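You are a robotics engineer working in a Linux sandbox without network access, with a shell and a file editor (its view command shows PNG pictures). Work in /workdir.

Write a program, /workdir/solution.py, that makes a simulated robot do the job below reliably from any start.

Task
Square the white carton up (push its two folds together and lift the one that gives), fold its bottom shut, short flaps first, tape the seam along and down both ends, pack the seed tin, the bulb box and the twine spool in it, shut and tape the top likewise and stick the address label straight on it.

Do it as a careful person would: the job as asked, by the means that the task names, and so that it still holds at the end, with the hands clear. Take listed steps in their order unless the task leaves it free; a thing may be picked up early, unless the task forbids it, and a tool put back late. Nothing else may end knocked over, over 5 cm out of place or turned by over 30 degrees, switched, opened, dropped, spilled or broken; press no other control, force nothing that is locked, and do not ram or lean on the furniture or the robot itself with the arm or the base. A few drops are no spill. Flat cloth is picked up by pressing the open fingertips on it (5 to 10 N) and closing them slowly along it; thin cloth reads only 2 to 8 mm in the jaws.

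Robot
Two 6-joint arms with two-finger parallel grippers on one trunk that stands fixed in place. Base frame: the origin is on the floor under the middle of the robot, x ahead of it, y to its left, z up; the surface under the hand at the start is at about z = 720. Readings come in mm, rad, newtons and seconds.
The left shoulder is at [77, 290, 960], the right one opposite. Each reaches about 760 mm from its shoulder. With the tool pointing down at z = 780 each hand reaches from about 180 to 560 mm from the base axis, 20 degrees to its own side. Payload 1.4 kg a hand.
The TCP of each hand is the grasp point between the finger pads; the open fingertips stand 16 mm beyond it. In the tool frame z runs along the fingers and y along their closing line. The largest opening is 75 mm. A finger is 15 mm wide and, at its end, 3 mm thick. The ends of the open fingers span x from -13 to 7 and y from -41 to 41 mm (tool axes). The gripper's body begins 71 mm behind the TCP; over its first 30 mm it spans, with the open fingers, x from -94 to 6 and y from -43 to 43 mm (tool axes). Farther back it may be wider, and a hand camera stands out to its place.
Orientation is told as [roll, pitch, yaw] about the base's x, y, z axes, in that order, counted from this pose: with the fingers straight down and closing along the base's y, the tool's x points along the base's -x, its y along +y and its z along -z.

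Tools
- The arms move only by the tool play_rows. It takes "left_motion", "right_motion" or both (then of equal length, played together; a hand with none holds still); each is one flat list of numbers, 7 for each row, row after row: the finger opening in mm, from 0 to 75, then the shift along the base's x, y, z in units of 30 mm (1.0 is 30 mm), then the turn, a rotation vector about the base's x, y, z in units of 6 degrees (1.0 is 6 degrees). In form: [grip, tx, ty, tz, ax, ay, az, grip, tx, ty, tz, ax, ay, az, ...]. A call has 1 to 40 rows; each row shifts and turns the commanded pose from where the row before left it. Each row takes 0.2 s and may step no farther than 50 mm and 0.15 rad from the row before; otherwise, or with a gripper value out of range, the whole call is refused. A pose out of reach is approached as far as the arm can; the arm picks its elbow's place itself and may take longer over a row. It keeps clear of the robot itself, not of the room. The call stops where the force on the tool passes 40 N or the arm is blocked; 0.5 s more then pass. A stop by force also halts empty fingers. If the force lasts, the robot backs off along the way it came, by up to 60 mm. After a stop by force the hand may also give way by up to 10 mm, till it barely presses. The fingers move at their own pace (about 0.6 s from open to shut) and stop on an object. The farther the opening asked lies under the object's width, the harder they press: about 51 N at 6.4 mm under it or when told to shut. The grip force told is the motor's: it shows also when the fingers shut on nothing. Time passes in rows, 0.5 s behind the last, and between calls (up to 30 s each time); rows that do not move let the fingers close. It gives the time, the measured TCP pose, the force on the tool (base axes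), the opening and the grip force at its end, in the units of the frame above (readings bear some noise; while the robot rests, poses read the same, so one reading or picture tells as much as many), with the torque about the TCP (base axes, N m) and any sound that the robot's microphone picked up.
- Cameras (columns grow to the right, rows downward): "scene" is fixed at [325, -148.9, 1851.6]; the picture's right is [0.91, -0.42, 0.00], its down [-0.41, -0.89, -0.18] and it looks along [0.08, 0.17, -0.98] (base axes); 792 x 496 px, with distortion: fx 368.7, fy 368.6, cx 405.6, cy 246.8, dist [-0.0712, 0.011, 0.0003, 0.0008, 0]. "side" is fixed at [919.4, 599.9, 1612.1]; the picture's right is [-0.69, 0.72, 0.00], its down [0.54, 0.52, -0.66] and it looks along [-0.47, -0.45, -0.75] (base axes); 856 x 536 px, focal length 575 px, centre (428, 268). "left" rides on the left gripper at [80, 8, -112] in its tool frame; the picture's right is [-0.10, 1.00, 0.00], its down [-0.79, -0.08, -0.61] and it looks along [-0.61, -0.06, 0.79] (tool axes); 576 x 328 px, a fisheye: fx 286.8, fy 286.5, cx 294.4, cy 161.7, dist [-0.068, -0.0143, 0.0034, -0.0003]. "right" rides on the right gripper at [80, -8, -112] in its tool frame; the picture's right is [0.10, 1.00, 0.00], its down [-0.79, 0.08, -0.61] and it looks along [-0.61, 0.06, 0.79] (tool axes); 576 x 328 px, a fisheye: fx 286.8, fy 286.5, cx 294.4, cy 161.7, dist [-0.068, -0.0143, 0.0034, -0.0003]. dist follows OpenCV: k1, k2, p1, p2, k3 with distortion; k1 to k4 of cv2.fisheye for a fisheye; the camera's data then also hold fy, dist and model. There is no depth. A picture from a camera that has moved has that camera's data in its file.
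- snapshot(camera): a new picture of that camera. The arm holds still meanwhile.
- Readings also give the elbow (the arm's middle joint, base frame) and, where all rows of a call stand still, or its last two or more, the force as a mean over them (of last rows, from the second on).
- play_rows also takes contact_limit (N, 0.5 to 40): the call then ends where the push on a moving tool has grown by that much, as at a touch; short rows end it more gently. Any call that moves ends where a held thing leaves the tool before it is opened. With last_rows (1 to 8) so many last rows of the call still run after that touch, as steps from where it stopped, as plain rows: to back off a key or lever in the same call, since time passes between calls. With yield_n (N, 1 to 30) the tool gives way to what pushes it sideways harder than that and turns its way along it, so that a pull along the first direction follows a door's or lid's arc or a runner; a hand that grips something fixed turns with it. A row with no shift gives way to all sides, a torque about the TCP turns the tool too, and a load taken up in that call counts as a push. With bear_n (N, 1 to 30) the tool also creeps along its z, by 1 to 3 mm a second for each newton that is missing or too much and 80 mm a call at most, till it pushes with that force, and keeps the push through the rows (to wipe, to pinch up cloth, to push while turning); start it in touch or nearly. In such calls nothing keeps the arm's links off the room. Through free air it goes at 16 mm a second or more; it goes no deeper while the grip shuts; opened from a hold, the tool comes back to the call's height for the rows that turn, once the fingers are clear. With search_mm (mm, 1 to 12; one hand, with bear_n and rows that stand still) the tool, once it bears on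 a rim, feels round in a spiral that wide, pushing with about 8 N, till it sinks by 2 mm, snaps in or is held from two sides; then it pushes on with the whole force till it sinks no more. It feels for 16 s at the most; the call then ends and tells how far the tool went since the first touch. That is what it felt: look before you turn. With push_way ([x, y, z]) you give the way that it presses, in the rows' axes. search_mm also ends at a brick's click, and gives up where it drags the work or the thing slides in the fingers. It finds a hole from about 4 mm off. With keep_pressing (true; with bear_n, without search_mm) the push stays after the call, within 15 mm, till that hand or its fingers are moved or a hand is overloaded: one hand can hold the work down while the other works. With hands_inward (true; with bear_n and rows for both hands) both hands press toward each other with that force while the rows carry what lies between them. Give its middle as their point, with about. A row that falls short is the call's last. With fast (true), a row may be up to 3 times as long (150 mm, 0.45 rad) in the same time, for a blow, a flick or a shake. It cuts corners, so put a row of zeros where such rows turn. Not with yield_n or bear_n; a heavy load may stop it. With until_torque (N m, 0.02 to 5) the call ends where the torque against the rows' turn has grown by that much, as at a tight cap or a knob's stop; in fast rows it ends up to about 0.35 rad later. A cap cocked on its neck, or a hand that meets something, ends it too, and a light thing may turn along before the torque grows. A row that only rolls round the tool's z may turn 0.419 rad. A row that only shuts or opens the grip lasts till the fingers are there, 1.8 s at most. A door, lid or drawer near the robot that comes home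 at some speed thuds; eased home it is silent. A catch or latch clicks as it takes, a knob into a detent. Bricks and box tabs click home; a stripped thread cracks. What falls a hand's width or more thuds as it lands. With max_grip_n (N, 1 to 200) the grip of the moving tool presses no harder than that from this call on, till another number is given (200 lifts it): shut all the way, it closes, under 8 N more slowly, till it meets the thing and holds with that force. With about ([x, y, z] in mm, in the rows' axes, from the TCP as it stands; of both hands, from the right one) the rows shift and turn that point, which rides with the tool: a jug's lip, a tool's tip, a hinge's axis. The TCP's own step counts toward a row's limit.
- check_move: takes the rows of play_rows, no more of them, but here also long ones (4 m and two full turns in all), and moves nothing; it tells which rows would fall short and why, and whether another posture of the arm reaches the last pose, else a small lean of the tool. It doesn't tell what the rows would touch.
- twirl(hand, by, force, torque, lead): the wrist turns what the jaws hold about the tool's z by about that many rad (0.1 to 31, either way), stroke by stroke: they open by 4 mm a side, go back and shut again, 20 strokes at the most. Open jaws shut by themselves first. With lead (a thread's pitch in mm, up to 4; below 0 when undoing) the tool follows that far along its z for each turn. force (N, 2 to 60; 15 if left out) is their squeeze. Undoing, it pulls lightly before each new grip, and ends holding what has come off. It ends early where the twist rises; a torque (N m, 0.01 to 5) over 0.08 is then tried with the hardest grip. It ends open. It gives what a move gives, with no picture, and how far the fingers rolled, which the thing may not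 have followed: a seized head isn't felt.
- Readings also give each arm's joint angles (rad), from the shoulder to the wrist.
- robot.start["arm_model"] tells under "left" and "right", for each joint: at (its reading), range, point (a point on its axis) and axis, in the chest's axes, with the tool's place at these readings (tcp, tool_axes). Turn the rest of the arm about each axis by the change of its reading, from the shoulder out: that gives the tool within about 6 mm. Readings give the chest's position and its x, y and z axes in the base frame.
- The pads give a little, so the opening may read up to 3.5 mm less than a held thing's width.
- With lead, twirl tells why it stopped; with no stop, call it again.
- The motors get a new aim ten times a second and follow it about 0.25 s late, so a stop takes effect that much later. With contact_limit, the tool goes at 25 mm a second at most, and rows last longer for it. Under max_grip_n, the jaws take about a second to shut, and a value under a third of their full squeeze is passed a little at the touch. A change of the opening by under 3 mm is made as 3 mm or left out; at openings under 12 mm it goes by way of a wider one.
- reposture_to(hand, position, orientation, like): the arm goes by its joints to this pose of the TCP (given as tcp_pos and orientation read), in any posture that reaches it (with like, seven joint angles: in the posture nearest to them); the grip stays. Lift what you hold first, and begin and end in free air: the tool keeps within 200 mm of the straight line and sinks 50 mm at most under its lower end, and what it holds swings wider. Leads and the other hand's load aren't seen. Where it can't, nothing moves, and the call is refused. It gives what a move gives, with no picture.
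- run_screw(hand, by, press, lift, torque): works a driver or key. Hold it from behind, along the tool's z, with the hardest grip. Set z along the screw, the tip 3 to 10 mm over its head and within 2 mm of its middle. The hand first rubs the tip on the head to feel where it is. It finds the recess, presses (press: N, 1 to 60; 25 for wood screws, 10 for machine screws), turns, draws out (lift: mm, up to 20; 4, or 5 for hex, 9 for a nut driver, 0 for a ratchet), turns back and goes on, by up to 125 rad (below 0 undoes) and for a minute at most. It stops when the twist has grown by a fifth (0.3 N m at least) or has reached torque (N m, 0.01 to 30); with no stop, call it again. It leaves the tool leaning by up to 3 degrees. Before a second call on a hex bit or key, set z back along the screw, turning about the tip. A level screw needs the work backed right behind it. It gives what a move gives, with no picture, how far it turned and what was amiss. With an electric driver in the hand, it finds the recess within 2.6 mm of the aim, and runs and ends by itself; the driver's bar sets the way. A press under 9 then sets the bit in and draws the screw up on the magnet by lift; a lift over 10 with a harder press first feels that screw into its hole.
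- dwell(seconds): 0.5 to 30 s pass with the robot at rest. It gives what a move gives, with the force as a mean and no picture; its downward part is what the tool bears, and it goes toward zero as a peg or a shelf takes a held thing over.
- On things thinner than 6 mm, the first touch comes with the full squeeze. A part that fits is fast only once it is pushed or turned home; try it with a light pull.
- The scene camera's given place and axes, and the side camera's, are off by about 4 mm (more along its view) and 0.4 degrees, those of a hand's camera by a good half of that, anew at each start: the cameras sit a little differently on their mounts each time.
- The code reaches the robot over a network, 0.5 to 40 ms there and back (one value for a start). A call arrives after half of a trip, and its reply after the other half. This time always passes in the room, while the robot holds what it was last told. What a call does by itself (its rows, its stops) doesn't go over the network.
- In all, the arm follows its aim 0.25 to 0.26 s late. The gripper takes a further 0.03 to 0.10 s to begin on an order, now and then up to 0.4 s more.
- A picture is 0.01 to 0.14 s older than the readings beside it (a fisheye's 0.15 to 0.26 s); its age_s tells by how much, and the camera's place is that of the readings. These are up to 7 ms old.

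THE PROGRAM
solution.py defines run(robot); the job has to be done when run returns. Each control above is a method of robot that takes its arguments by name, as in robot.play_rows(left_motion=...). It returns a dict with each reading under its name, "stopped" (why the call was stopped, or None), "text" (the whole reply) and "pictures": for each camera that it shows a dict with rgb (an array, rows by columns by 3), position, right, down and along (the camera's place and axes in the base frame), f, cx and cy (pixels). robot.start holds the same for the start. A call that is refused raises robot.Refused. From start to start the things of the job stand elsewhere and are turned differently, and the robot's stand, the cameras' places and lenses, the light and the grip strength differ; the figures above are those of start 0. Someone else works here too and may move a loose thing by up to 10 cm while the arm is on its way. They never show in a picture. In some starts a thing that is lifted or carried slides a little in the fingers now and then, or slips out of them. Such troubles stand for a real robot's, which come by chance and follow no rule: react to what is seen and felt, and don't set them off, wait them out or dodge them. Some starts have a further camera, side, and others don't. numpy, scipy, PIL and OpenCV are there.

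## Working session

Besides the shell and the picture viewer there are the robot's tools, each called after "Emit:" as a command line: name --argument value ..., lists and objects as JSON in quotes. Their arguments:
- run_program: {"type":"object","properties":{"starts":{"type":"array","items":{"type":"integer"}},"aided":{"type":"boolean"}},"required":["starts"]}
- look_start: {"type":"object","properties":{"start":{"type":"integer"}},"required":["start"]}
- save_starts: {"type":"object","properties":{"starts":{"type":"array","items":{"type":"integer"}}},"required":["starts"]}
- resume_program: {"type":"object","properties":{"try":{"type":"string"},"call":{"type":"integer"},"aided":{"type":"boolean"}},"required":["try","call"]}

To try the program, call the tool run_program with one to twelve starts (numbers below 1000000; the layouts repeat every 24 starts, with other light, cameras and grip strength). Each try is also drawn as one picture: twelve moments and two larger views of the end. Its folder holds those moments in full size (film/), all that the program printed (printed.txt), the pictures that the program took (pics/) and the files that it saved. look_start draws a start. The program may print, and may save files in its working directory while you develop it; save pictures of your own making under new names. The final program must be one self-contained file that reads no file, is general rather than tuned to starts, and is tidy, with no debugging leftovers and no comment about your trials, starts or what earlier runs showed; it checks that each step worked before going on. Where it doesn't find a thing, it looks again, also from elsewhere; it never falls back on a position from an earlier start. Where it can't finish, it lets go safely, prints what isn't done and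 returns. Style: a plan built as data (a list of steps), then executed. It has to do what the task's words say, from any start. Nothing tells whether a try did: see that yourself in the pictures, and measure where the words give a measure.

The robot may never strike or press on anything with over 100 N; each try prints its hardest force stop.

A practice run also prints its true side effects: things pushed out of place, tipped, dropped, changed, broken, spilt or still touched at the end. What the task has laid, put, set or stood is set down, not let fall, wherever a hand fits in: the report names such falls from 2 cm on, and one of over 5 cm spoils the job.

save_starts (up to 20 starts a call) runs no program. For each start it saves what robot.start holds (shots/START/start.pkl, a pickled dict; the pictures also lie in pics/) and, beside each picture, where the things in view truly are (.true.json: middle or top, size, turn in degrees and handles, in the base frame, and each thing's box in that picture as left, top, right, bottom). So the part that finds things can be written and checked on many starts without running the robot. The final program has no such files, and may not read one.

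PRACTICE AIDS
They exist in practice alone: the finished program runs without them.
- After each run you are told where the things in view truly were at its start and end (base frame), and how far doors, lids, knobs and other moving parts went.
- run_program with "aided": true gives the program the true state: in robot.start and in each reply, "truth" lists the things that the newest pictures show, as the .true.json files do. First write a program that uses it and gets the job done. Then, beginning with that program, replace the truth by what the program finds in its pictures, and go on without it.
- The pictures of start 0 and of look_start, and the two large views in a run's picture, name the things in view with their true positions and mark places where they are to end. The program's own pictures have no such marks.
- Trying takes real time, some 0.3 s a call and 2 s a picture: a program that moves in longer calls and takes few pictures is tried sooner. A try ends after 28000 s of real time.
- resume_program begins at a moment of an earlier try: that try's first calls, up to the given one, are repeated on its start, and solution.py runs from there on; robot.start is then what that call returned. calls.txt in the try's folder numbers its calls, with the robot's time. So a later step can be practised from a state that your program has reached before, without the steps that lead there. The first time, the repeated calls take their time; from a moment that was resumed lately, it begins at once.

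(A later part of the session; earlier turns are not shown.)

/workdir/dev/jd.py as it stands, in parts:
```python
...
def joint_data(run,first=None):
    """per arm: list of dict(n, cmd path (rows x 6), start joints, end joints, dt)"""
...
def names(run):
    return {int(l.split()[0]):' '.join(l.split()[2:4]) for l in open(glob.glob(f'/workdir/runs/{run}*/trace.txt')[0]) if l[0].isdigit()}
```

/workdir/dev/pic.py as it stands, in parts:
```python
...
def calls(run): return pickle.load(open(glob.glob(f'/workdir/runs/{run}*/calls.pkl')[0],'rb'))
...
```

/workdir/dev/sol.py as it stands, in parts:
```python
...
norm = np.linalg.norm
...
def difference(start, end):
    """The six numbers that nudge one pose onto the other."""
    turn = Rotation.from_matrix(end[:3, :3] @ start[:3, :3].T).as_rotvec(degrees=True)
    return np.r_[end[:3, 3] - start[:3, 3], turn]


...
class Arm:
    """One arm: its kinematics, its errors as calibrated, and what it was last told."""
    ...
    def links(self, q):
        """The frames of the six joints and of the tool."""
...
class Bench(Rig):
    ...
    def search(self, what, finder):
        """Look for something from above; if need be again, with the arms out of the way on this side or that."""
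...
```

```bash
cd /workdir && cat dev/src/10_camera.py dev/src/15_shapes.py dev/src/35_things.py dev/src/40_carton.py
```

```text
# ---------------------------------------------------------------- pictures

class Picture:
    """An image together with its camera's lens and pose."""

    def __init__(self, data, pose=None):
        self.rgb = np.asarray(data["rgb"], np.uint8)
        self.grey = cv2.GaussianBlur(self.rgb.astype(np.float32).mean(2), (0, 0), 0.7)
        self.focal = np.array([data["f"], data.get("fy", data["f"])])
        self.centre = np.array([data["cx"], data["cy"]])
        self.fisheye = data.get("model") == "fisheye"
        self.dist = np.r_[data.get("dist", []), np.zeros(5)]
        self.usable = np.ones(self.grey.shape, np.uint8)
        if pose is None:
            pose = np.eye(4)
            pose[:3] = np.stack([data[key] for key in ("right", "down", "along", "position")], 1)
        self.pose = pose

    def project(self, points, pose=None):
        x, y, z = np.moveaxis(carry(inverse(self.pose if pose is None else pose), points), -1, 0)
        k = self.dist
        if self.fisheye:
            radius = np.maximum(np.hypot(x, y), 1e-9)
            angle = np.minimum(np.arctan2(radius, z), 1.6)
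            gain = angle * np.polyval([k[3], k[2], k[1], k[0], 1], angle ** 2) / radius
            u, v = x * gain, y * gain
        else:
            x, y = x / np.maximum(z, 1), y / np.maximum(z, 1)
            r2 = x * x + y * y
            gain = np.polyval([k[4], k[1], k[0], 1], r2)
            u = x * gain + 2 * k[2] * x * y + k[3] * (r2 + 2 * x * x)
            v = y * gain + 2 * k[3] * x * y + k[2] * (r2 + 2 * y * y)
        return np.stack([u, v], -1) * self.focal + self.centre

    def colours(self, points):
        """The colours seen at a grid of points; black where the picture has none."""
        pixels = self.project(points).astype(np.float32)
        seen = cv2.remap(self.usable, pixels, None, cv2.INTER_NEAREST)
        return cv2.remap(self.rgb, pixels, None, cv2.INTER_LINEAR) * seen[..., None]

    def profiles(self, points, along, outward, reach, pose=None, image=None):
        """Brightness across edges, in quarter-pixel steps, with its pixels and normals."""
        middle = self.project(points, pose)
        tangent = unit(self.project(points + along, pose) - middle)
        normal = tangent[:, ::-1] * [1, -1]
        normal *= np.sign(((self.project(points + outward, pose) - middle) * normal).sum(1))[:, None]
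        pixels = middle[:, None] + normal[:, None] * np.arange(-reach, reach + 0.01, 0.25)[:, None]
        image = self.grey if image is None else image
        values = np.mean([read_at(image, pixels + step * tangent[:, None]) for step in (-2.4, -0.8, 0.8, 2.4)], 0)
        return values, pixels, normal, read_at(self.usable, pixels, 0).min(1) > 0


def read_at(image, pixels, order=1):
    return ndimage.map_coordinates(image, [pixels[..., 1], pixels[..., 0]], order=order)


def grid(pose, xs, ys):
    """Points in the pose's xy plane, as rows along x."""
    x, y = np.meshgrid(xs, ys)
    return carry(pose, np.stack([x, y, np.zeros_like(x)], -1))
# ---------------------------------------------------------------- shapes

Block = namedtuple("Block", "pose half")


def block(pose, xs, ys, zs):
    """The block that spans these ranges in the pose's frame."""
    spans = np.array([xs, ys, zs], float)
    return Block(pose @ shift(*spans.mean(1)), abs(spans[:, 1] - spans[:, 0]) / 2)


def beads(start, end, count):
    """Balls (x, y, z, radius) in a row."""
    return np.linspace(start, end, count)


def moved(pose, balls):
    return np.c_[carry(pose, balls[:, :3]), balls[:, 3]]


def gap(balls, blocks):
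    """The least distance between balls and blocks."""
    poses, halves = (np.array(part) for part in zip(*blocks))
    beyond = abs((balls[:, :3] - poses[:, None, :3, 3]) @ poses[:, :3, :3]) - halves[:, None]
    return (norm(beyond.clip(0), axis=2) + beyond.max(2).clip(None, 0) - balls[:, 3]).min()


def apart(balls, others):
    return (cdist(balls[:, :3], others[:, :3]) - balls[:, 3:] - others[:, 3]).min()


@lru_cache
def hand_shape(opening):
    """The hand as balls in the tool frame."""
    parts = [beads((-44, 0, -112, 33), (-44, 0, -166, 36), 3), beads((-10, 0, -121, 7), (70, 0, -121, 8), 6),
             beads((87, -8, -121, 14), (87, 8, -121, 14), 2)]
    parts += [beads((-80, y, z, 15), (-8, y, z, 15), 5) for y in (-30, 0, 30) for z in (-72, -90)]
    for s in (1, -1):
        parts.append(beads((-58, s * (58 - opening / 3), -76, 7), (-30, s * (58 - opening / 3), -76, 7), 3))
        for edge in ([(3, 14, 2), (3, 4, 3), (3, -8, 3), (1, -22, 5), (-3, -40, 9), (-6, -56, 12)],
                     [(-3, 14, 2), (-10, 6, 3), (-21, -9, 3), (-31, -27, 6), (-42, -45, 9), (-60, -56, 12)]):
            parts.append([(x, s * (opening / 2 + r), z, r) for x, z, r in edge])
    return np.vstack(parts)


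LENGTH, WIDTH, HEIGHT, FLAP = 213.0, 153.0, 101.0, 75.5
FAR, LEFT, NEAR, RIGHT = range(4)
SHUT = 90.0


class Carton(namedtuple("Carton", "pose corner flaps", defaults=(90.0, (0.0,) * 8))):
    """The opened carton: its middle (x along the seam, z toward the end in work), a corner's angle, its flaps' angles.

    The sides are numbered round z from +x; flaps 0 to 3 are at the end in work, 4 to 7 at the other.
    """

    def wall(self, side):
        """The middle of a wall, x outward."""
        frame = self.pose @ rz(180 * (side // 2))
        if side % 2:
            return frame @ rz(self.corner) @ shift(WIDTH / 2) @ rz(90 - self.corner)
        return frame @ shift(LENGTH / 2) @ rz(self.corner - 90)

    def flap(self, index, angle=None):
        """The middle of a flap's crease, x out of its outer face, z toward its edge."""
        angle = self.flaps[index] if angle is None else angle
        return self.wall(index % 4) @ rx(180 * (index // 4)) @ shift(z=HEIGHT / 2 - 3.5 * (1 - index % 2)) @ ry(-angle)

    @property
    def seam(self):
        return self.pose @ shift(z=HEIGHT / 2)

    def folded(self, angles):
        return self._replace(flaps=tuple(angles.get(i, angle) for i, angle in enumerate(self.flaps)))

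    def sheared(self, corner):
        """With another corner angle; lying on its side, it stays on the table."""
        rise = (sin(corner) - sin(self.corner)) * WIDTH / 2 * abs(self.pose[2, 1])
        return self._replace(pose=shift(z=rise) @ self.pose, corner=corner)

    def flap_panel(self, index, angle=None):
        half = (WIDTH, LENGTH)[index % 2] / 2 - 3
        return block(self.flap(index, angle), (-1.5, 1.5), (-half, half), (0, FLAP))

    def panels(self):
        """The eight flaps and the four walls as blocks."""
        return ([self.flap_panel(i) for i in range(8)]
                + [Block(self.wall(i), np.array([3, (WIDTH, LENGTH)[i % 2], HEIGHT]) / 2) for i in range(4)])


# The tape gun's frame: in the middle of its roller, x from the handle to the nose, y toward the roll,
# z along the roller (up, as the gun lies).
ROLLER, HANDLE, HUB = 12.0, 33.3, np.array([-105.0, 58.0, 0.0])
GUN_SHAPE = np.vstack(
    [beads((-280, HANDLE, 0, 17), (-170, HANDLE, 0, 17), 7), [(*HUB, 30)]]
    + [beads((0, 0, z, 12), (-60, 25, z, 12), 5) for z in (-17, 0, 17)]
    + [[(*HUB + [41 * cos(a), 41 * sin(a), z], 14) for a in range(0, 360, 30)] for z in (-15, 15)])
# ---------------------------------------------------------------- the loose things
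# A thing's frame lies on the table under its middle, x along its length.

TIN, BULBS, SPOOL, FEEDER, LABEL, GUN = "seed tin", "bulb box", "twine spool", "feeder", "label", "tape gun"
SIZES = {TIN: (95, 56, 28), BULBS: (105, 55, 40), SPOOL: (52, 52, 40), FEEDER: (118, 120, 75), LABEL: (114, 76, 75)}
GUN_REST = shift(z=29)
COMPASS = np.array([(cos(a), sin(a)) for a in range(0, 360, 10)])
WORKTOP = grid(shift(z=TABLE), np.arange(230, 900, 10.0), np.arange(-740, 740, 10.0))

# Tests on red, green and blue, taken relative to the table's.
TINTS = {
    TIN: lambda r, g, b: (g > 1.14 * r) & (g > 1.14 * b) & (g > 0.2),
    BULBS: lambda r, g, b: (b > 1.25 * g) & (r > 1.08 * g) & (b > r) & (b > 0.2),
    SPOOL: lambda r, g, b: (r > 1.33 * b) & (g > 0.74 * r) & (g > 1.15 * b) & (r > 0.3),
    LABEL: lambda r, g, b: (b > 1.3) & (b > 0.8 * r),
    GUN: lambda r, g, b: (r > 2.1 * g) & (b > 0.62 * g) & (r > 0.3),
}


def cuboid(xs, ys, zs):
    return np.array([(x, y, z) for x in np.linspace(*xs, 3) for y in np.linspace(*ys, 3) for z in zs])


def ring(x, y, z, radius):
    return np.c_[radius * COMPASS + (x, y), np.full(len(COMPASS), z)]


def outline(name):
    """Points that span the coloured part of a thing."""
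    if name == GUN:
        return np.vstack([ring(*HUB[:2], 55, 37), cuboid((-294, -200), (HANDLE - 10.5, HANDLE + 10.5), (13, 45))])
    length, width, height = SIZES[name]
    if name == SPOOL:
        return np.vstack([ring(0, 0, z, width / 2) for z in (0, height)])
    return cuboid((-length / 2, length / 2), (-width / 2, width / 2), (height * (name == LABEL), height))


def solids(name, pose):
    """A thing on the table as blocks."""
    if name == GUN:
        return [block(pose, (-296, -160), (HANDLE - 12, HANDLE + 12), (0, 46)), block(pose, (-70, 13), (-13, 45), (0, 58)),
                *(block(pose @ shift(*HUB) @ rz(a), (-55, 55), (-23, 23), (0, 58)) for a in (0, 45, 90, 135))]
    length, width, height = SIZES[name]
    return [block(pose, (-length / 2, length / 2), (-width / 2, width / 2), ((height - 1) * (name == LABEL), height))]


def balanced(picture):
    """The picture's red, green and blue relative to the table's."""
    colours = picture.colours(WORKTOP[20:-20, 15:-15]).reshape(-1, 3)
    return np.moveaxis(picture.rgb / np.median(colours[colours.min(1) > 25], 0), 2, 0)


def patches(picture, name):
    """The largest patches of a thing's colour that lie over the table: their pixels, and about where they are."""
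    mask = TINTS[name](*balanced(picture))
    mask = ndimage.binary_propagation(ndimage.binary_erosion(mask), np.ones((3, 3)), mask)
    table = WORKTOP.reshape(-1, 3)
    seen = picture.project(table + 30 * Z)
    scale = picture.focal[0] / (picture.pose[2, 3] - TABLE - 30)
    labels, _ = ndimage.label(ndimage.distance_transform_edt(~mask) <= 1 + 22 * scale * (name == GUN))
    labels *= mask
    areas = np.bincount(labels[mask], minlength=1) / scale ** 2
    for label in np.flatnonzero((areas > 900) & (areas < 20000)):
        pixels = np.argwhere(labels == label)[:, ::-1]
        distances = norm(seen - pixels.mean(0), axis=1)
        if distances.min() < 12 * scale:
            yield pixels, table[distances.argmin()]


def find_thing(picture, name):
    """A thing's pose from the hull of its coloured patch, or None."""
    points, best = outline(name), (2.0 if name == LABEL else 3.5, None)
    for pixels, place in patches(picture, name):
        hull = (pixels @ COMPASS.T).max(0)
        scale = norm(picture.pose[:3, 3] - place) / picture.focal[0]

        def pose(x):
            return on_table(*x[:3]) @ shift(*-points.mean(0)[:2])

        def misfit(x):
            return np.r_[((picture.project(carry(pose(x), points)) @ COMPASS.T).max(0) - hull) * scale + x[3], x[3]]
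        for yaw in range(0, 360 if name == GUN else 180, 60):
            fit = least_squares(misfit, [*place[:2], yaw, 0], loss="soft_l1", f_scale=2, max_nfev=25)
            best = min(best, (np.sqrt(np.mean(fit.fun ** 2)), pose(fit.x)), key=lambda pair: pair[0])
    find_thing.last = best[0]
    return best[1]


def find_label(picture):
    """The label on the feeder, x from its free end to the end that has the dark feeder round it; or None."""
    label = find_thing(picture, LABEL)
    if label is None:
        return None
    rim = shift(z=SIZES[FEEDER][2]), np.arange(62, 82, 4), np.arange(-50, 51, 10)
    return min((label @ rz(turn) for turn in (0, 180)), key=lambda pose: picture.colours(carry(pose, grid(*rim))).mean())


def find_board(picture, flat):
    """The instruction board that leans behind the work, as blocks."""
    points = grid(shift(z=TABLE), np.arange(620, 1000, 4.0), np.arange(-500, 500, 4.0))
    inside = (abs(carry(inverse(flat), points))[..., :2] < [192, 139]).all(-1)
    bright = (read_at(balanced(picture).min(0), picture.project(points)) > 1.25) & ~inside
    labels, count = ndimage.label(ndimage.binary_opening(ndimage.binary_fill_holes(bright), iterations=2))
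    if not count:
        return []
    board = labels == np.bincount(labels[labels > 0]).argmax()
    x, y = points[board.any(1), board.argmax(1)[board.any(1)], :2].T
    line = least_squares(lambda k: np.polyval(k, y) - x, [0, np.median(x)], loss="cauchy", f_scale=4)
    y = y[abs(line.fun) < 60]
    foot = on_table(line.x[1], 0, -np.degrees(np.arctan(line.x[0])))
    return [block(foot @ ry(25), (0, 150), (y.min(), y.max()), (0, 300))]
# ---------------------------------------------------------------- the opened carton

# Search grids: the steps of shift, turn, shear and flap angle, and how many of each to either side.
COARSE_GRIDS = ((8, 4, 0, 0), (17, 11, 0, 0)), ((7, 4, 0, 8), (10, 7, 0, 11))
FINE_GRIDS = ((2.5, 1.5, 3, 3), (3, 2, 2, 30)), ((1.5, 1, 2, 2), (2, 1, 2, 4)), ((0.7, 0.4, 0.7, 1), (2, 2, 1, 2))


def tape_mask(picture):
    r, g, b = balanced(picture)
    return ndimage.binary_opening((r > 1.9 * b) & (g > 1.35 * b) & (r > 0.25), np.ones((2, 2)))


def covered(picture, balls):
    """The pixels that some balls hide."""
    mask = np.zeros(picture.grey.shape, np.uint8)
    radii = (balls[:, 3] + 9) * picture.focal[0] / norm(balls[:, :3] - picture.pose[:3, 3], axis=1)
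    for pixel, radius in zip(picture.project(balls[:, :3]).astype(int).tolist(), radii):
        cv2.circle(mask, pixel, int(radius + 1), 1, -1)
    return mask > 0


def edge_maps(picture, hidden):
    """How much each pixel speaks for (above 0) or against an edge, in twelve directions; then for a brown cut edge.

    Beside that, how much more it speaks against one by looking like the bare table.
    """
    red, _, blue = np.moveaxis(np.log(picture.rgb.astype(np.float32) + 25), 2, 0)
    unknown = hidden | ndimage.binary_dilation(ndimage.binary_erosion(tape_mask(picture)), iterations=4)
    u, v = np.meshgrid(np.arange(-6, 7), np.arange(-6, 7))
    edges, cuts = [], []
    for angle in range(0, 180, 15):
        along, across = (u * cos(angle) + v * sin(angle)) / 2.5, v * cos(angle) - u * sin(angle)
        bell = np.exp(-(along ** 2 + across ** 2) / 2)
        step, line = (bell * (np.average(shape, weights=bell) - shape) / bell.sum() for shape in (across, across ** 2))
        edges.append(np.hypot(cv2.filter2D(blue, -1, step), cv2.filter2D(blue, -1, line)) / 0.06)
        cuts.append(cv2.filter2D(red - blue, -1, line).clip(0) / 0.035)
    strength = np.float32(edges + cuts)
    bare = ~ndimage.binary_fill_holes(ndimage.maximum_filter(balanced(picture).mean(0), 3) > 1.15)
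    doubt = np.float32([bare] * 12 + [0 * bare] * 12) * 0.7 / (1 + (2 * strength) ** 2)
    return (strength / (strength + 1) - 0.22) * ~unknown, doubt * ~unknown


def rim(panel):
    """Points round a panel: each with the next 1 mm along the edge and, on a flap, one 1 mm out of the cut."""
    _, y, z = panel.half
    is_flap = 2 * z < FLAP + 1
    corners = np.array([(0, y, -z), (0, y, z), (0, -y, z), (0, -y, -z), (0, y, -z)])[:5 - is_flap]
    return carry(panel.pose, np.vstack([
        np.linspace(a, b, int(norm(b - a) / 12) + 2)[1:-1, None] + [0 * X, unit(b - a), is_flap * np.cross(unit(b - a), X)]
        for a, b in zip(corners, corners[1:])]))


def in_sight(points, eye, panels):
    """Which points no panel hides from the eye."""
    seen = np.ones(len(points), bool)
    for panel in panels:
        start, end = carry(inverse(panel.pose), points), carry(inverse(panel.pose), eye)
        crossing = start + (end - start) * (start[:, :1] / (start[:, :1] - end[0]))
        seen &= (start[:, 0] * np.sign(end[0]) > -1) | (abs(crossing) > panel.half).any(1)
    return seen


def carton_edges(picture, carton, angles, searching):
    """The edge points in sight, which of them show a cut, and their weights for the body and each flap's angles."""
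    panels, eye = carton.panels(), picture.pose[:3, 3]
    parts = list(enumerate(panels))[4:] + [(i, carton.flap_panel(i, a)) for i in range(4) for a in angles[i]]
    rims = [rim(panel) for _, panel in parts]
    rims = [r[in_sight(r[:, 0], eye, panels[:i] + panels[i + 1:])] for (i, _), r in zip(parts, rims)]
    rims[:8] = [np.vstack(rims[:8])]
    points, body = np.vstack(rims), len(rims[0])
    pixels = picture.project(points[:, 0])
    along = picture.project(points[:, 1]) - pixels
    # Edges that fall on the body's in the picture add little.
    crowd = (np.exp(-cdist(pixels, pixels[:body]) ** 2 / 8) * (unit(along) @ unit(along[:body]).T) ** 4).sum(1)
    crowd[body:] = 1 + 4 * searching * crowd[body:]
    facing = ((points[:, 2] - points[:, 0]) * unit(eye - points[:, 0])).sum(1).clip(0.3) - 0.3
    weights = np.repeat(np.eye(len(rims)), [len(r) for r in rims], 0) * norm(along, axis=1, keepdims=True)
    weights = np.vstack([weights * ((1 - facing) / crowd)[:, None], 3 * (weights * facing[:, None])[facing > 0]])
    return (np.vstack([points, points[facing > 0]]), np.arange(len(weights)) >= len(points),
            np.float32(weights / norm(along, axis=1).max()))


def fit_carton(picture, maps, carton, expected, steps, counts):
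    """The best-matching carton on a grid of shifts, turns and shears, each flap at its best angle; and its score."""
    shifts, turns, shears, swings = (step * np.arange(-count, count + 1) for step, count in zip(steps, counts))
    shifts = np.array([(x, y, 0) for x in shifts for y in shifts])
    maps = ndimage.maximum_filter(maps, (1, 3, 3)) if steps[0] > 4 else maps
    angles = [np.unique([SHUT] if angle == SHUT else np.clip(angle + swings, -25, 89)) for angle in carton.flaps[:4]]
    best = (-np.inf,)
    for shear in shears:
        sheared = carton.sheared(carton.corner + shear)
        edges, cut, weights = carton_edges(picture, sheared, angles, swings.max() > 20)
        for turn in turns:
            pose = nudged(sheared.pose, np.array([0, 0, 0, 0, 0, turn]))
            points = carry(pose @ inverse(sheared.pose), edges)
            direction = np.round(bearing(np.diff(picture.project(points), axis=1)[:, 0].T) / 15) % 12
            pixels = picture.project(points[:, 0] + shifts[:, None]).clip(0, np.array(maps.shape[:0:-1]) - 1)
            pixels[..., 1] += (direction + 12 * cut) * maps.shape[1]
            scores = cv2.remap(maps.reshape(-1, maps.shape[2]), np.float32(pixels), None, cv2.INTER_LINEAR) @ weights
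            body, *flaps = np.split(scores, np.cumsum([1, *map(len, angles[:3])]), 1)
            flaps = [score - np.minimum(abs(a - usual) / 16, 2) for score, a, usual in zip(flaps, angles, expected.flaps)]
            total = body[:, 0] + sum(score.max(1) for score in flaps) - abs(sheared.corner - expected.corner) / 8
            at = total.argmax()
            if total[at] > best[0]:
                found = sheared.folded({i: float(angles[i][flaps[i][at].argmax()]) for i in range(4)})
                best = total[at], found._replace(pose=shift(*shifts[at]) @ pose)
    return best


def find_carton(picture, guesses, balls):
    """The carton in a picture from above, starting from guesses at it; or None. The balls may hide parts of it."""
    maps, doubt = edge_maps(picture, covered(picture, balls))
    fits = []
    for guess, coarse in product(guesses, COARSE_GRIDS):
        carton = fit_carton(picture, maps - doubt, guess, guess, *coarse)[1]
        fits.append((*fit_carton(picture, maps - doubt, carton, guess, *FINE_GRIDS[0]), guess))
    score, carton, guess = max(fits, key=lambda fit: fit[0])
    for fine in FINE_GRIDS[1:]:
        score, carton = fit_carton(picture, maps, carton, guess, *fine)
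    find_carton.last = [round(float(score))]
    return carton if score > (15 if carton.flaps[LEFT] == SHUT else 32) else None


def lying_carton(flat, corner):
    return Carton(flat @ shift(-75, 0, 1.5) @ rx(90) @ rz(180 + corner) @ shift(-WIDTH / 2) @ rz(-corner), corner)


def find_lying(picture, before, balls):
    """The flat carton's pose and None; or, if it is open to some degree, its pose if flat and the carton; or None."""
    flat = find_flat(picture)
    if flat is not None:
        return flat, None
    carton = find_carton(picture, [lying_carton(before, corner) for corner in (79, 58, 38, 18)], balls)
    if carton is None:
        return None
    return on_table(*carton.wall(LEFT)[:2, 3], bearing(-carton.pose[:, 0])) @ shift(75), carton
```

```bash
cd /workdir && cat dev/jd.py && cat dev/harness.py && cat dev/lg dev/tr && ls runs | tail -30
```

```text
from pic import *
def joint_data(run,first=None):
    """per arm: list of dict(n, cmd path (rows x 6), start joints, end joints, dt)"""
    out={}
    for a in (Arm('left',1),Arm('right',-1)):
        sent=first and getattr(state(run,first),a.name).sent; L=[]; q=None; t=0
        for n,name,k,r in calls(run):
            if name=='snapshot': continue
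            q1=np.delete(r[a.name+'_joint angles'],2); path=None
            if name=='reposture_to' and k['hand']==a.name: sent=a.links(np.delete(k['like'],2))[6]
            elif sent is not None:
                path=[a.solve(sent)[0]]
                for row in np.reshape(k.get(a.name+'_motion',[]),(-1,7)):
                    sent=nudged(sent,np.r_[row[1:4]*30,row[4:]*6]); path.append(a.solve(sent)[0])
                L.append(dict(n=n,name=name,path=np.array(path),q0=q,q1=q1,dt=r['time_s']-t,g=a.sag(q1)/GIVE,F=r[a.name+'_ft_force']))
            q=q1; t=r['time_s']
        out[a.name]=L
    return out
def names(run):
    return {int(l.split()[0]):' '.join(l.split()[2:4]) for l in open(glob.glob(f'/workdir/runs/{run}*/trace.txt')[0]) if l[0].isdigit()}
# ================= dev harness
import pickle, os, sys, traceback, copy
np.set_printoptions(precision=1,suppress=True,linewidth=200)
LOG=open('log.txt','w')
def log(*a):
    print(f'[{SPY.n} {SPY.t:.0f}s]',*a,file=LOG,flush=True)
class Spy:
    def __init__(s,robot): s.r=robot; s.start=robot.start; s.Refused=robot.Refused; s.n=0; s.t=0; s.truth={}; s.calls=[]; s.k=0; s.W=np.eye(4)
    def __getattr__(s,name):
        def call(**k):
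            s.n+=1
            try: r=getattr(s.r,name)(**k)
            except s.Refused as e: log('REFUSED',name,e); raise
            s.t=r.get('time_s',s.t)
            if name=='snapshot':
                s.fresh={t['name']:t for t in r.get('truth',[])}; s.truth.update(s.fresh)
            if r.get('stopped'): log('STOP',r['stopped'])
            if name!='snapshot':
                extra=[l for l in r['text'].split('\n') if not l.startswith(('left_','right_','time_s','chest','left joints','right joints','stops so far','stopped in'))]
                if extra: print('    ',extra,file=TRACE,flush=True)
                if [l for l in extra if not l.startswith('heard') or 'thud' in l]: log('TEXT',extra)
            s.calls.append((s.n,name,k,{a:b for a,b in r.items() if a not in('pictures','text')}))
            return r
        return call
SPY=None
def tr(job,*names,cams=('scene','side'),tag=''):
    """picture(s) + truth in the program's frame"""
    from PIL import Image
    T={}
    for c in cams:
        r=SPY.snapshot(camera=c); T.update(SPY.fresh); d=r['pictures'][c]; im=d['rgb']
        if c in('scene','side'):
            p=Picture(d); ctr=np.array(FOCUS,float); u,v=p.project(ctr); h=p.focal[0]*FOCUS_R/norm(p.pose[:3,3]-ctr)
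            up=p.project(ctr+[30,0,0])-[u,v]; ang=bearing(up)+90 if c=='scene' else 0
            M=cv2.getRotationMatrix2D((float(u),float(v)),float(ang),200/h); M[:,2]+=[200-u,200-v]; im=cv2.warpAffine(im,M,(400,400),flags=cv2.INTER_CUBIC)
        else: im=im[::-1,::-1]
        os.makedirs('v',exist_ok=True); Image.fromarray(im).save(f'v/{SPY.k:03d}_{tag}_{c}.png')
    SPY.k+=1; out=[]
    for n,t in T.items():
        m=n.replace('white carton ','')
        if 'now' in t and 'angles' in names and abs(t['now'])>.5: out.append(''.join(w[0] for w in m.split()[:2])+f"={t['now']:g}")
    out.sort()
    for n,t in T.items():
        m=n.replace('white carton ','')
        if m in names: out.append(f"| {m} {carry(SPY.W,t.get('centre',t.get('top')))} yaw {t.get('yaw')} tilt {t.get('tilt')} {t.get('foot_top_z','')}"+(f" h{carry(SPY.W,t['handles'][0])}" if 'handles' in t else ''))
    log(f'#{SPY.k-1}',tag,*out); return T
FOCUS=[460,0,800]; FOCUS_R=290
def st(job,tag=''):
    log(tag,*[f'{a.name[0]} tip{a.tip} lag{a.lag} w{a.width} F{a.force};' for a in job.arms if norm(a.aim-PARKED)>.01])
def gauge(job):
    T=SPY.start.get('truth')
    if T:
        t={t['name']:t for t in T}['white carton inside']; F=shift(*t['top'][:2],TABLE)@rz(t['yaw'])@shift(75,44.3); SPY.W=job.flat@inverse(F)
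    log('errors',job.left.errors,job.right.errors,'flat',job.flat[:2,3],bearing(job.flat[:,0]))
def brief(T,names=None):
    out=[]
    for n,t in sorted(T.items()):
        m=n.replace('white carton ','')
        if 'now' in t:
            if abs(t['now'])>2 and abs(t['now']-90)>1 and not names: out.append(''.join(w[0] for w in m.split()[:2])+f"={t['now']:.0f}")
        elif m in (names or ['inside']): out.append(f"{m} {carry(SPY.W,t.get('centre',t.get('top'))).round()} y{t.get('yaw')}"+(f" t{t['tilt']}" if t.get('tilt') else ''))
    return ' '.join(out)
def shot(tag,cams=None):
    cams=cams or (['side'] if 'side' in SPY.start['pictures'] or SPY.side else ['scene'])
    global log
    keep,log=log,lambda *a:None
    try: return tr(None,cams=cams,tag=tag)
    finally: log=keep
def wrap_method(cls,name,after):
    f=getattr(cls,name)
    def g(self,*a,**k):
        r=f(self,*a,**k); after(self,r,*a,**k); return r
    setattr(cls,name,g)
def told(j,*a,**k):
    c=j.carton; log('carton',c.pose[:2,3].round(),round(bearing(c.pose[:,0]),1),'c',round(c.corner),np.int32(c.flaps[:4]),getattr(find_carton,'last',''),'|',brief(SPY.fresh))
TRUE={TIN:TIN,BULBS:BULBS,SPOOL:SPOOL,GUN:'red tape gun',LABEL:'address label'}
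def told_thing(j,p,name):
    p=p@shift(-141,50) if name==GUN else p; log('see',p[:2,3].round(),round(bearing(p[:,0])),'|',brief(SPY.fresh,[TRUE[name]]))
def moved_note(j,r,*legs,**k):
    f=sys._getframe(2)
    while f.f_code.co_name in('travel','go','shut','park','g','bring','settle'): f=f.f_back
    name=f.f_code.co_name; arms=[a for a in j.arms if any(a in l for l in legs)]
    print(SPY.n,f'{SPY.t:.0f}s',name,f.f_lineno-f.f_code.co_firstlineno,*[f'{a.name[0]} {a.tip.round()} lag{a.lag.round()} w{a.width:.0f}' for a in arms],file=TRACE,flush=True)
    if name in OPT.get('film','').split(','): print('   #',SPY.k,brief(T:=shot(name,OPT.get('cams','').split(',') if 'cams' in OPT else None)),brief(T,OPT.get('watch','-').replace('_',' ').split(',')),file=TRACE,flush=True)
FITS=[]; _fc=find_carton
def find_carton(picture,guesses,balls):
    c=_fc(picture,guesses,balls); FITS.append(dict(n=SPY.n,guesses=freeze(list(guesses)),balls=balls,found=freeze(c),truth=SPY.fresh,W=SPY.W)); return c
TRACE=open('trace.txt','w')
def run(robot):
    global SPY
    SPY=Spy(robot); first=0; SPY.side='side' in robot.start['pictures']
    wrap_method(Job,'see_carton',told); wrap_method(Job,'glimpse',told); wrap_method(Job,'see_lying',lambda j,r:told(j) if j.carton else log('flat')); wrap_method(Job,'touch',lambda j,r,*a:log('touch',round(r,1))); wrap_method(Job,'see',told_thing); wrap_method(Job,'move',moved_note); wrap_method(Job,'taped',lambda j,r,*a:log('taped',round(r,2)))
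    rec=Job.recover
    def recover(j):
        e=sys.exc_info()[1]; log('TROUBLE',str(e)[:90],[f'{f.name}:{f.lineno}' for f in traceback.extract_tb(e.__traceback__)[1:] if f.name!='g']); shot('trouble',['scene']+['side']*SPY.side)
        try: rec(j)
        except Exception as e2: log('RECOVER FAILED',e2); raise
    Job.recover=recover
    if 'from' in OPT:
        d,k=OPT['from'].split(':'); first=int(k)
        state=pickle.load(open(__import__('glob').glob(f'/workdir/runs/{d}*/state{first}.pkl')[0],'rb'))
        job=Job.__new__(Job); job.__dict__.update(thaw(state['job'])); job.robot=SPY
        job.left,job.right=job.arms=Arm('left',1),Arm('right',-1)
        for a,s in zip(job.arms,state['arms']): a.__dict__.update(s)
        for k,v in Job(SPY).__dict__.items() if 'left_width' in robot.start else (): job.__dict__.setdefault(k,v)
        SPY.n,SPY.W,SPY.t,SPY.side=state['n'],state['W'],state['t'],state['side']
    else: job=Job(SPY)
    for i,step in enumerate(PLAN+[None]):
        if i<first: continue
        if i>first: job.wait()
        pickle.dump(dict(job=freeze({k:v for k,v in job.__dict__.items() if k not in('robot','left','right','arms')}),arms=[a.__dict__ for a in job.arms],n=SPY.n,W=SPY.W,t=SPY.t,side=SPY.side),open(f'state{i}.pkl','wb'))
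        if step is None or str(i)==OPT.get('until'): log('== end',i); break
        log('== step',i,step[0])
        try:
            if 'retry' in OPT: attempt(job,*step,tries=int(OPT['retry']))
            else: step[1](job,*step[2:])
            if i==1: gauge(job)
        except Exception as e:
            log('EXC',repr(e),[f'{f.name}:{f.lineno}' for f in traceback.extract_tb(e.__traceback__)[1:] if f.name!='g']); print('EXC',i,e); shot('exc',['scene']+['side']*SPY.side); break
    pickle.dump(FITS,open('fits.pkl','wb')); pickle.dump(SPY.calls,open('calls.pkl','wb'))
def freeze(v):
    if isinstance(v,(Carton,Block)): return ('@'+type(v).__name__,tuple(v))
    if isinstance(v,dict): return {k:freeze(x) for k,x in v.items()}
    return [freeze(x) for x in v] if isinstance(v,list) else v
def thaw(v):
    if isinstance(v,tuple) and v and isinstance(v[0],str) and v[0][0]=='@': return globals()[v[0][1:]](*v[1])
    if isinstance(v,dict): return {k:thaw(x) for k,x in v.items()}
    return [thaw(x) for x in v] if isinstance(v,list) else v
#!/bin/bash
# lg run from_step [to_step]
sed -n "/== step $2 /,/== step ${3:-99} /p" /workdir/runs/$1*/log.txt | sed 's/\] carton/]/; s/inside//; s/ [0-9]*s\]/]/; s/; the commanded pose is now the measured one//; s/== step \([0-9]*\).*/== \1/' | /workdir/dev/sq | awk -F'|' '{k=$2} k!=p||k==""{print} k!=""{p=k}'
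#!/bin/bash
# tr run a b
awk -v a=$2 -v b=$3 '/^[0-9]/{n=$1} n>=a&&n<=b' /workdir/runs/$1*/trace.txt | sed 's/^\([0-9]*\) [0-9]*s /\1 /' | /workdir/dev/sq
069_start9
070_start9
071_start9
072_start9
073_start9
074_start9
075_start9
076_start9
077_start0
077_start13
077_start22
077_start3
077_start5
077_start9
078_start0
078_start13
078_start22
078_start9
079_start0
079_start13
079_start22
079_start9
080_start22
081_start0
081_start10
081_start13
081_start22
081_start3
081_start9
082_start0
```

```bash
cd /workdir && cat dev/pic.py && cat dev/build.py && grep -l "blocked" runs/*/calls.txt runs/*/log.txt 2>/dev/null | head -30
```

```text
import sys,json,glob,pickle; sys.path.insert(0,'/workdir/dev')
from sol import *
from PIL import Image
def load(f):
    d=json.load(open(f[:-4]+'.json')); d['rgb']=np.array(Image.open(f).convert('RGB')); return Picture(d)
def scenes(run): return sorted(glob.glob(f'/workdir/runs/{run}*/pics/*scene.png'),key=lambda f:int(f.split('/')[-1].split('_')[0]))
def crop(p,ctr,r=66,k=3):
    u,v=p.project(np.array(ctr,float)).astype(int); im=cv2.resize(p.rgb[v-r:v+r,u-r:u+r],None,fx=k,fy=k,interpolation=cv2.INTER_CUBIC)
    return im,(lambda P:(p.project(P)-[u-r,v-r]+.5)*k-.5)
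def sheet(ims,cols=4,out='a'):
    ims=list(ims); ims+=[ims[0]*0]*(-len(ims)%cols); Image.fromarray(np.vstack([np.hstack(ims[i:i+cols]) for i in range(0,len(ims),cols)])).save(f'/workdir/v/{out}.png')
def overlay(p,c,txt='',r=70,k=2.6):
    im,px=crop(p,c.pose[:3,3],r,k); P=c.panels()
    for i,b in enumerate(P):
        q=rim(b)[:,0]; q=q[in_sight(q,p.pose[:3,3],P[:i]+P[i+1:])]
        for u in px(q): cv2.circle(im,tuple(np.int32(u*16)),20,(255,0,0) if i<4 else (0,90,255),-1,cv2.LINE_AA,4)
    cv2.putText(im,txt,(2,12),0,.42,(255,255,0)); return im
def thaw(v):
    if isinstance(v,tuple) and v and isinstance(v[0],str) and v[0][0]=='@': return globals()[v[0][1:]](*v[1])
    if isinstance(v,dict): return {k:thaw(x) for k,x in v.items()}
    return [thaw(x) for x in v] if isinstance(v,list) else v
def state(run,i):
    s=pickle.load(open(glob.glob(f'/workdir/runs/{run}*/state{i}.pkl')[0],'rb'))
    job=Job.__new__(Job); job.__dict__.update(thaw(s['job'])); job.left,job.right=job.arms=Arm('left',1),Arm('right',-1)
    for a,d in zip(job.arms,s['arms']): a.__dict__.update(d)
    job.W=s['W']; return job
def calls(run): return pickle.load(open(glob.glob(f'/workdir/runs/{run}*/calls.pkl')[0],'rb'))
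def hand_pics(run,job):
    """(n, arm, Picture, bent) for every hand picture of a run"""
    fs=sorted([f for f in glob.glob(f'/workdir/runs/{run}*/pics/*.png') if f.endswith(('left.png','right.png')) and not f.split('/')[-1].startswith('000')],key=lambda f:int(f.split('/')[-1].split('_')[0]))
    out=[]
    for n,name,k,r in calls(run):
        if name!='snapshot': last=r
        elif k['camera'] in('left','right'):
            a=getattr(job,k['camera']); a.joints=np.delete(last[a.name+'_joint angles'],2); a.way=np.zeros(6); out.append([n,a,None,a.bent,last[a.name+'_width']])
    for o,f in zip(out[::-1],fs[::-1]): o[2]=load(f); o[2].pose=o[1].camera_pose(o[3])
    return out
np.set_printoptions(precision=1,suppress=True,linewidth=200)
def snaps(run,cam='scene'):
    fs=sorted(glob.glob(f'/workdir/runs/{run}*/pics/*{cam}.png'),key=lambda f:int(f.split('/')[-1].split('_')[0]))
    return dict(zip([c[0] for c in calls(run) if c[1]=='snapshot' and c[2]['camera']==cam][::-1],fs[::-1]))
#!/usr/bin/env python3
"""build.py final | build.py dev [exp.py] [from=RUN:STEP] [until=STEP]"""
import sys,glob
src='\n\n'.join(open(f).read() for f in sorted(glob.glob('/workdir/dev/src/*.py')))
open('/workdir/dev/sol.py','w').write(src)
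if len(sys.argv)>1:
    if sys.argv[1]=='dev':
        opt=dict(a.split('=',1) for a in sys.argv[2:] if '=' in a)
        src+='\n\nOPT=%r\n'%opt+open('/workdir/dev/harness.py').read()
        for a in sys.argv[2:]:
            if '=' not in a: src+='\n'+open(a).read()
    open('/workdir/solution.py','w').write(src)
compile(src,'solution.py','exec')
runs/010_start9/log.txt
runs/015_start9/log.txt
runs/021_start9/log.txt
runs/079_start0/log.txt
runs/079_start22/log.txt
runs/080_start22/log.txt
runs/082_start0/log.txt
```

```bash
cd /workdir && grep -h "blocked" runs/*/log.txt | cut -c1-250 | head -20; dev/lg 082 13; dev/tr 082 299 370 | cut -c1-150
```

```text
[55 80s] STOP stopped in row 31 (right hand): the arm was blocked (hand on something outside); the commanded pose is now the measured one
<run_path>.Failed: a move was stopped (stopped in row 31 (right hand): the arm was blocked (hand on something outside); the commanded pose is now the measured one)
[88 117s] STOP stopped in row 4 (left hand): the arm was blocked (hand on something outside); the commanded pose is now the measured one
<run_path>.Failed: a move was stopped (stopped in row 4 (left hand): the arm was blocked (hand on something outside); the commanded pose is now the measured one)
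[77 104s] STOP stopped in row 4 (right hand): the arm was blocked (hand on something outside); the commanded pose is now the measured one
[79 106s] EXC ['File "solution.py", line 652, in square', "j.move({L:Order(hl(-188,1),push=-8*Z+(f-2)*ex),R:Order(hr(180,18),push=-f*ex),'rows':4},speed=20); _,a,h=peek(", 'File "solution.py", line 361, in move', 'raise Failed(f"a move was stopped ({
[175 394s] STOP stopped in row 17 (right hand): the arm was blocked; the commanded pose is now the measured one
[176 395s] EXC Failed('a move was stopped (stopped in row 17 (right hand): the arm was blocked; the commanded pose is now the measured one)') ['fold_short_flaps:1475', 'roll_flap:1440', 'move:540']
[157 356s] STOP stopped in row 17 (right hand): the arm was blocked; the commanded pose is now the measured one
[158 357s] EXC Failed('a move was stopped (stopped in row 17 (right hand): the arm was blocked; the commanded pose is now the measured one)') ['fold_short_flaps:1475', 'roll_flap:1440', 'move:540']
[167 357s] STOP stopped in row 17 (right hand): the arm was blocked; the commanded pose is now the measured one
[168 358s] EXC Failed('a move was stopped (stopped in row 17 (right hand): the arm was blocked; the commanded pose is now the measured one)') ['fold_short_flaps:1475', 'roll_flap:1440', 'move:540']
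[331 783s] STOP stopped in row 7 (left hand): the arm was blocked; the commanded pose is now the measured one
[332 783s] TROUBLE stopped in row 7 (left hand): the arm was blocked; the commanded pose is now the measured  ['tape:1688', 'whole_strip:1655', 'move:564']
[336 787s] STOP stopped in row 7 (left hand): the arm was blocked; the commanded pose is now the measured one
[367 860s] STOP stopped in row 4 (left hand): the arm was blocked; the commanded pose is now the measured one
[368 860s] TROUBLE stopped in row 4 (left hand): the arm was blocked; the commanded pose is now the measured  ['tape:1688', 'whole_strip:1653', 'go:1042', 'travel:583', 'move:564']
[379 887s] EXC Failed(Failed('stopped in row 4 (left hand): the arm was blocked; the commanded pose is now the measured one')) ['attempt:1845']
[299] == 13
[300] see [563 548] -43 | red tape gun [563 551 749] y-44.0
[311] [496 15] 41.0 c 89 [80 46 71 45] [54] | [497 17 891] y-139.0
[327] touch 0.2
[331] STOP stopped in row 7 (left hand): the arm was blocked
[332] TROUBLE stopped in row 7 (left hand): the arm was blocked; the commanded pose is now the measured ['tape:1688', 'whole_strip:1655', 'move:564']
[336] STOP stopped in row 7 (left hand): the arm was blocked
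[344] TEXT ['right hand out of reach, approached as far as the arm can: row 3 (row 3: joint 5 at its end (1 is at the shoulder); short by 12.0 mm and 0.035 rad)']
[348] see [562 548] -41 | red tape gun [562 551 749] y-42.0
[362] [497 16] 39.9 c 90 [83 90 -11 90] [35] | [497 17 891] y-140.0
[364] touch -0.5
[367] STOP stopped in row 4 (left hand): the arm was blocked
[368] TROUBLE stopped in row 4 (left hand): the arm was blocked; the commanded pose is now the measured ['tape:1688', 'whole_strip:1653', 'go:1042', 'travel:583', 'move:564']
[379] EXC Failed(Failed('stopped in row 4 (left hand): the arm was blocked')) ['attempt:1845']
301 take_gun 2 l [512 571 812] lag[2 -1 6] w60
302 close_on 3 l [514 566 762] lag[3 1 1] w60
304 close_on 4 l [517 568 761] lag[0 -1 2] w60
306 close_on 4 l [518 569 763] lag[0 -2 0] w60
308 close_on 5 l [517 568 736] lag[3 -3 -3] w60
309 close_on 8 l [517 569 735] lag[2 -3 -2] w22
310 close_on 14 l [521 569 796] lag[-1 -4 2] w22
312 first_strip 7 r [435 -41 1002] lag[0 4 -1] w74
313 first_strip 8 r [433 -43 961] lag[3 5 5] w74
314 first_strip 9 r [432 -37 897] lag[4 -1 1] w33
316 first_strip 13 l [508 27 943] lag[-1 2 2] w22
 ['heard: rip']
317 first_strip 14 l [509 29 900] lag[-2 0 -2] w22
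 ['heard: rip, rip, rip']
318 run_out 3 l [563 81 898] lag[7 4 0] w22
319 run_out 4 l [588 98 893] lag[-1 1 6] w22
320 run_out 5 l [587 99 876] lag[-1 0 3] w22
 ['heard: rip']
321 run_out 6 l [578 92 876] lag[4 4 4] w22
 ['heard: rip']
322 run_out 7 l [581 91 832] lag[1 5 -2] w22
 ['heard: snap']
323 run_out 9 l [585 98 843] lag[-3 -2 -10] w22
324 run_out 10 l [616 122 967] lag[-4 0 -2] w22
325 first_strip 16 r [430 -43 941] lag[6 5 2] w33
326 whole_strip 4 r [496 -68 937] lag[-1 2 -4] w0
327 touch 2 r [491 -69 898] lag[4 3 0] w0
329 whole_strip 7 l [387 -64 943] lag[3 -5 12] w22
330 whole_strip 8 l [409 -47 834] lag[-3 -9 6] w22
 ['heard: rip']
 ['heard: snap']
335 recover 8 l [379 -26 846] lag[4 -2 3] w22
338 recover 8 r [526 -44 1003] lag[-35 -25 -100] w0
339 recover 9 r [533 -87 1025] lag[-42 -34 -94] w0
340 set_down 2 l [630 415 809] lag[2 0 5] w22
341 set_down 3 l [627 414 758] lag[5 0 5] w22
342 set_down 5 l [516 566 736] lag[3 -1 -5] w22
343 set_down 6 l [522 568 802] lag[-2 -3 -4] w50
 ['right hand out of reach, approached as far as the arm can: row 3 (row 3: joint 5 at its end (1 is at the shoulder); short by 12.0 mm and 0.035 rad)
347 recover 13 l [225 526 985] lag[-2 2 0] w50 r [237 -529 994] lag[-2 0 1] w0
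349 take_gun 2 l [512 569 813] lag[0 -1 4] w60
350 close_on 3 l [514 568 763] lag[2 -2 0] w60
352 close_on 4 l [514 565 760] lag[2 0 3] w60
354 close_on 4 l [517 568 764] lag[-1 -2 -1] w60
356 close_on 4 l [513 565 759] lag[3 0 4] w60
358 close_on 4 l [516 566 764] lag[0 -1 -2] w60
359 close_on 5 l [521 568 740] lag[-3 -4 -7] w60
360 close_on 8 l [520 567 738] lag[-2 -3 -5] w22
361 close_on 14 l [520 565 796] lag[-2 -2 2] w22
363 whole_strip 4 r [494 -64 933] lag[-1 -1 0] w0
364 touch 2 r [489 -67 897] lag[3 2 0] w0
```

```bash
cd /workdir && cat > dev/b1.py <<'E'
from jd import *
import re
rows=[]
for run,first in (('079_start9',None),('079_start0',None),('079_start22',None),('081_start0',None),('081_start9',None),('082_start0',10)):
    try: D=joint_data(run,first)
    except Exception as e: print(run,e); continue
    nm=names(run); C={c[0]:c for c in calls(run)}
    for name,L in D.items():
        a=Arm(name,1 if name=='left' else -1)
        for d in L:
            if d['name']!='play_rows' or len(d['path'])<2: continue
            r=C[d['n']][3]; st=r.get('stopped')
            k=len(d['path'])-1
            if st: k=int(re.search(r'row (\d+)',st)[1])
            e=difference(a.links(d['q1'])[6],a.links(d['path'][k])[6])
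            rows.append((bool(st),norm(e[:3]),norm(e[3:]),np.degrees(d['path'][k]-d['q1']).round(1),run,d['n'],name,nm.get(d['n']),np.array(d['F']), [round(norm(difference(a.links(d['q1'])[6],a.links(p)[6])[:3])) for p in d['path'][:k+2]] if st else ''))
for r in [r for r in rows if r[0]]: print(*[round(x,1) if isinstance(x,float) else x for x in r])
print()
for r in sorted([r for r in rows if not r[0]],key=lambda r:-r[1])[:22]: print(*[round(x,1) if isinstance(x,float) else x for x in r])
E
cd dev && python3 b1.py
```

```text
True 47.2 17.7 [  1.5   4.4   1.2   4.1   2.7 -12.7] 079_start0 175 right None [-2.4 -4.4  6.2] [47, 45, 45, 41, 38, 30, 31, 31, 34, 36, 31, 30, 30, 39, 30, 31, 33, 47]
True 62.5 19.5 [  1.3   4.2   1.2   7.2   4.7 -13.4] 079_start22 157 right None [-1. -4.  6.] [53, 49, 50, 47, 44, 40, 40, 38, 44, 52, 46, 46, 46, 55, 47, 48, 49, 62]
True 102.3 18.2 [-2.5 -3.5 -4.  -8.1  4.1 -4.7] 082_start0 331 left None [-0.8 -0.7 -1.9] [53, 61, 63, 69, 76, 83, 90, 102]
True 77.3 12.4 [ 0.1 -3.1 -3.2 -6.1 -0.8  0.7] 082_start0 336 left None [ 0.   0.8 -2.1] [30, 9, 10, 21, 33, 45, 57, 77]
True 86.3 14.1 [-0.2 -3.7 -2.8 -7.7  0.8  0.8] 082_start0 367 left None [-0.7  0.5 -2.4] [76, 72, 80, 77, 86]

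False 545.9 162.9 [-62.3 -51.7  13.9 124.9  85.2  -5. ] 082_start0 344 right None [-1.4  0.3  0.2] 
False 360.4 88.4 [ -19.1  -72.5   58.3   -6.1    9.3 -102.3] 082_start0 344 left None [ 0.7  0.1 -1.8] 
False 127.6 23.9 [ 0.3  5.1  4.4 14.5  0.3 -0.9] 082_start0 314 right first_strip 9 [ 0.1  0.3 15.9] 
False 124.8 24.2 [ -2.3   0.5 -11.6 110.7  12.  -84.1] 082_start0 339 right recover 9 [-5.9  1.1  0.9] 
False 121.8 22.9 [-0.   5.1  4.4 13.5  1.1 -0.7] 079_start9 205 right first_strip 9 [ 0.  -0.6 16. ] 
False 121.8 26.2 [-18.6   7.9  11.9  -2.8  -7.9   4.9] 082_start0 379 right recover 13 [ 3.3 -0.7  2.5] 
False 113.5 24.2 [ 0.2  5.8  4.2  9.3 13.8  0.8] 082_start0 364 right touch 2 [ 0.2  0.  18.9] 
False 111.9 23.3 [ 0.4  5.8  3.9  8.1 15.1  0.1] 082_start0 327 right touch 2 [ 0.9 -0.5 18.8] 
False 111.5 22.9 [ -0.5  -2.9   4.7  44.8   9.3 -28.4] 082_start0 373 right recover 8 [-6.1 -1.6  1. ] 
False 111.3 22.1 [ -0.6  -2.4   0.5  59.    8.9 -41.1] 082_start0 338 right recover 8 [-4.9 -0.5  1.1] 
False 110.8 22.6 [ -2.1   1.4  -2.1  55.5  13.  -38.5] 082_start0 374 right recover 9 [-2.   1.5 -1.2] 
False 99.2 18.0 [-0.1  4.9  4.9  7.9  4.3 -0.4] 081_start9 249 right first_strip 9 [ 0.9 -0.1 14.7] 
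False 91.0 18.3 [-0.2  4.7  1.7  9.5 -9.3  1.8] 081_start9 131 left square_up 17 [-2.5  0.7 17.6] 
False 85.5 17.7 [-0.5  4.   1.8  9.5 -9.4  1.7] 081_start0 176 left square_up 17 [-0.9 -0.1 14.4] 
False 81.7 15.7 [-0.2  5.5  1.   7.  -8.   1.6] 079_start9 121 left square_up 17 [-6.4  3.  24.1] 
False 80.9 15.3 [-0.1  5.7  1.1  5.9 -8.8  1.7] 079_start22 102 left square_up 17 [-6.   4.5 21.8] 
False 78.3 15.7 [ 0.1  5.   0.7  3.3 13.6 -1.2] 079_start9 218 right touch 2 [-4.5  0.2 12.1] 
False 76.9 12.7 [0.1 4.  2.5 6.  1.3 0.4] 079_start9 191 right fold_long_flaps 17 [ 1.2 -0.1  9.2] 
False 76.5 14.7 [-0.4  5.4  1.2  5.9 -8.4  1.4] 079_start0 121 left square_up 17 [-5.5  1.9 20.1] 
False 73.0 12.2 [ 0.8  4.   3.8  4.  -2.7  1.3] 079_start22 153 left fold_short_flaps 19 [ 0.5  1.8 11.3] 
False 72.2 11.7 [-1.9 -3.1 -3.2 -3.5  3.8 -4.5] 079_start9 222 left whole_strip 9 [-2.6 -4.3 -7.6] 
False 70.8 13.9 [-2.4 -0.1 -3.6 -7.3  3.6 -4.5] 082_start0 330 left whole_strip 8 [-9.8  0.7 -3.3] 
```

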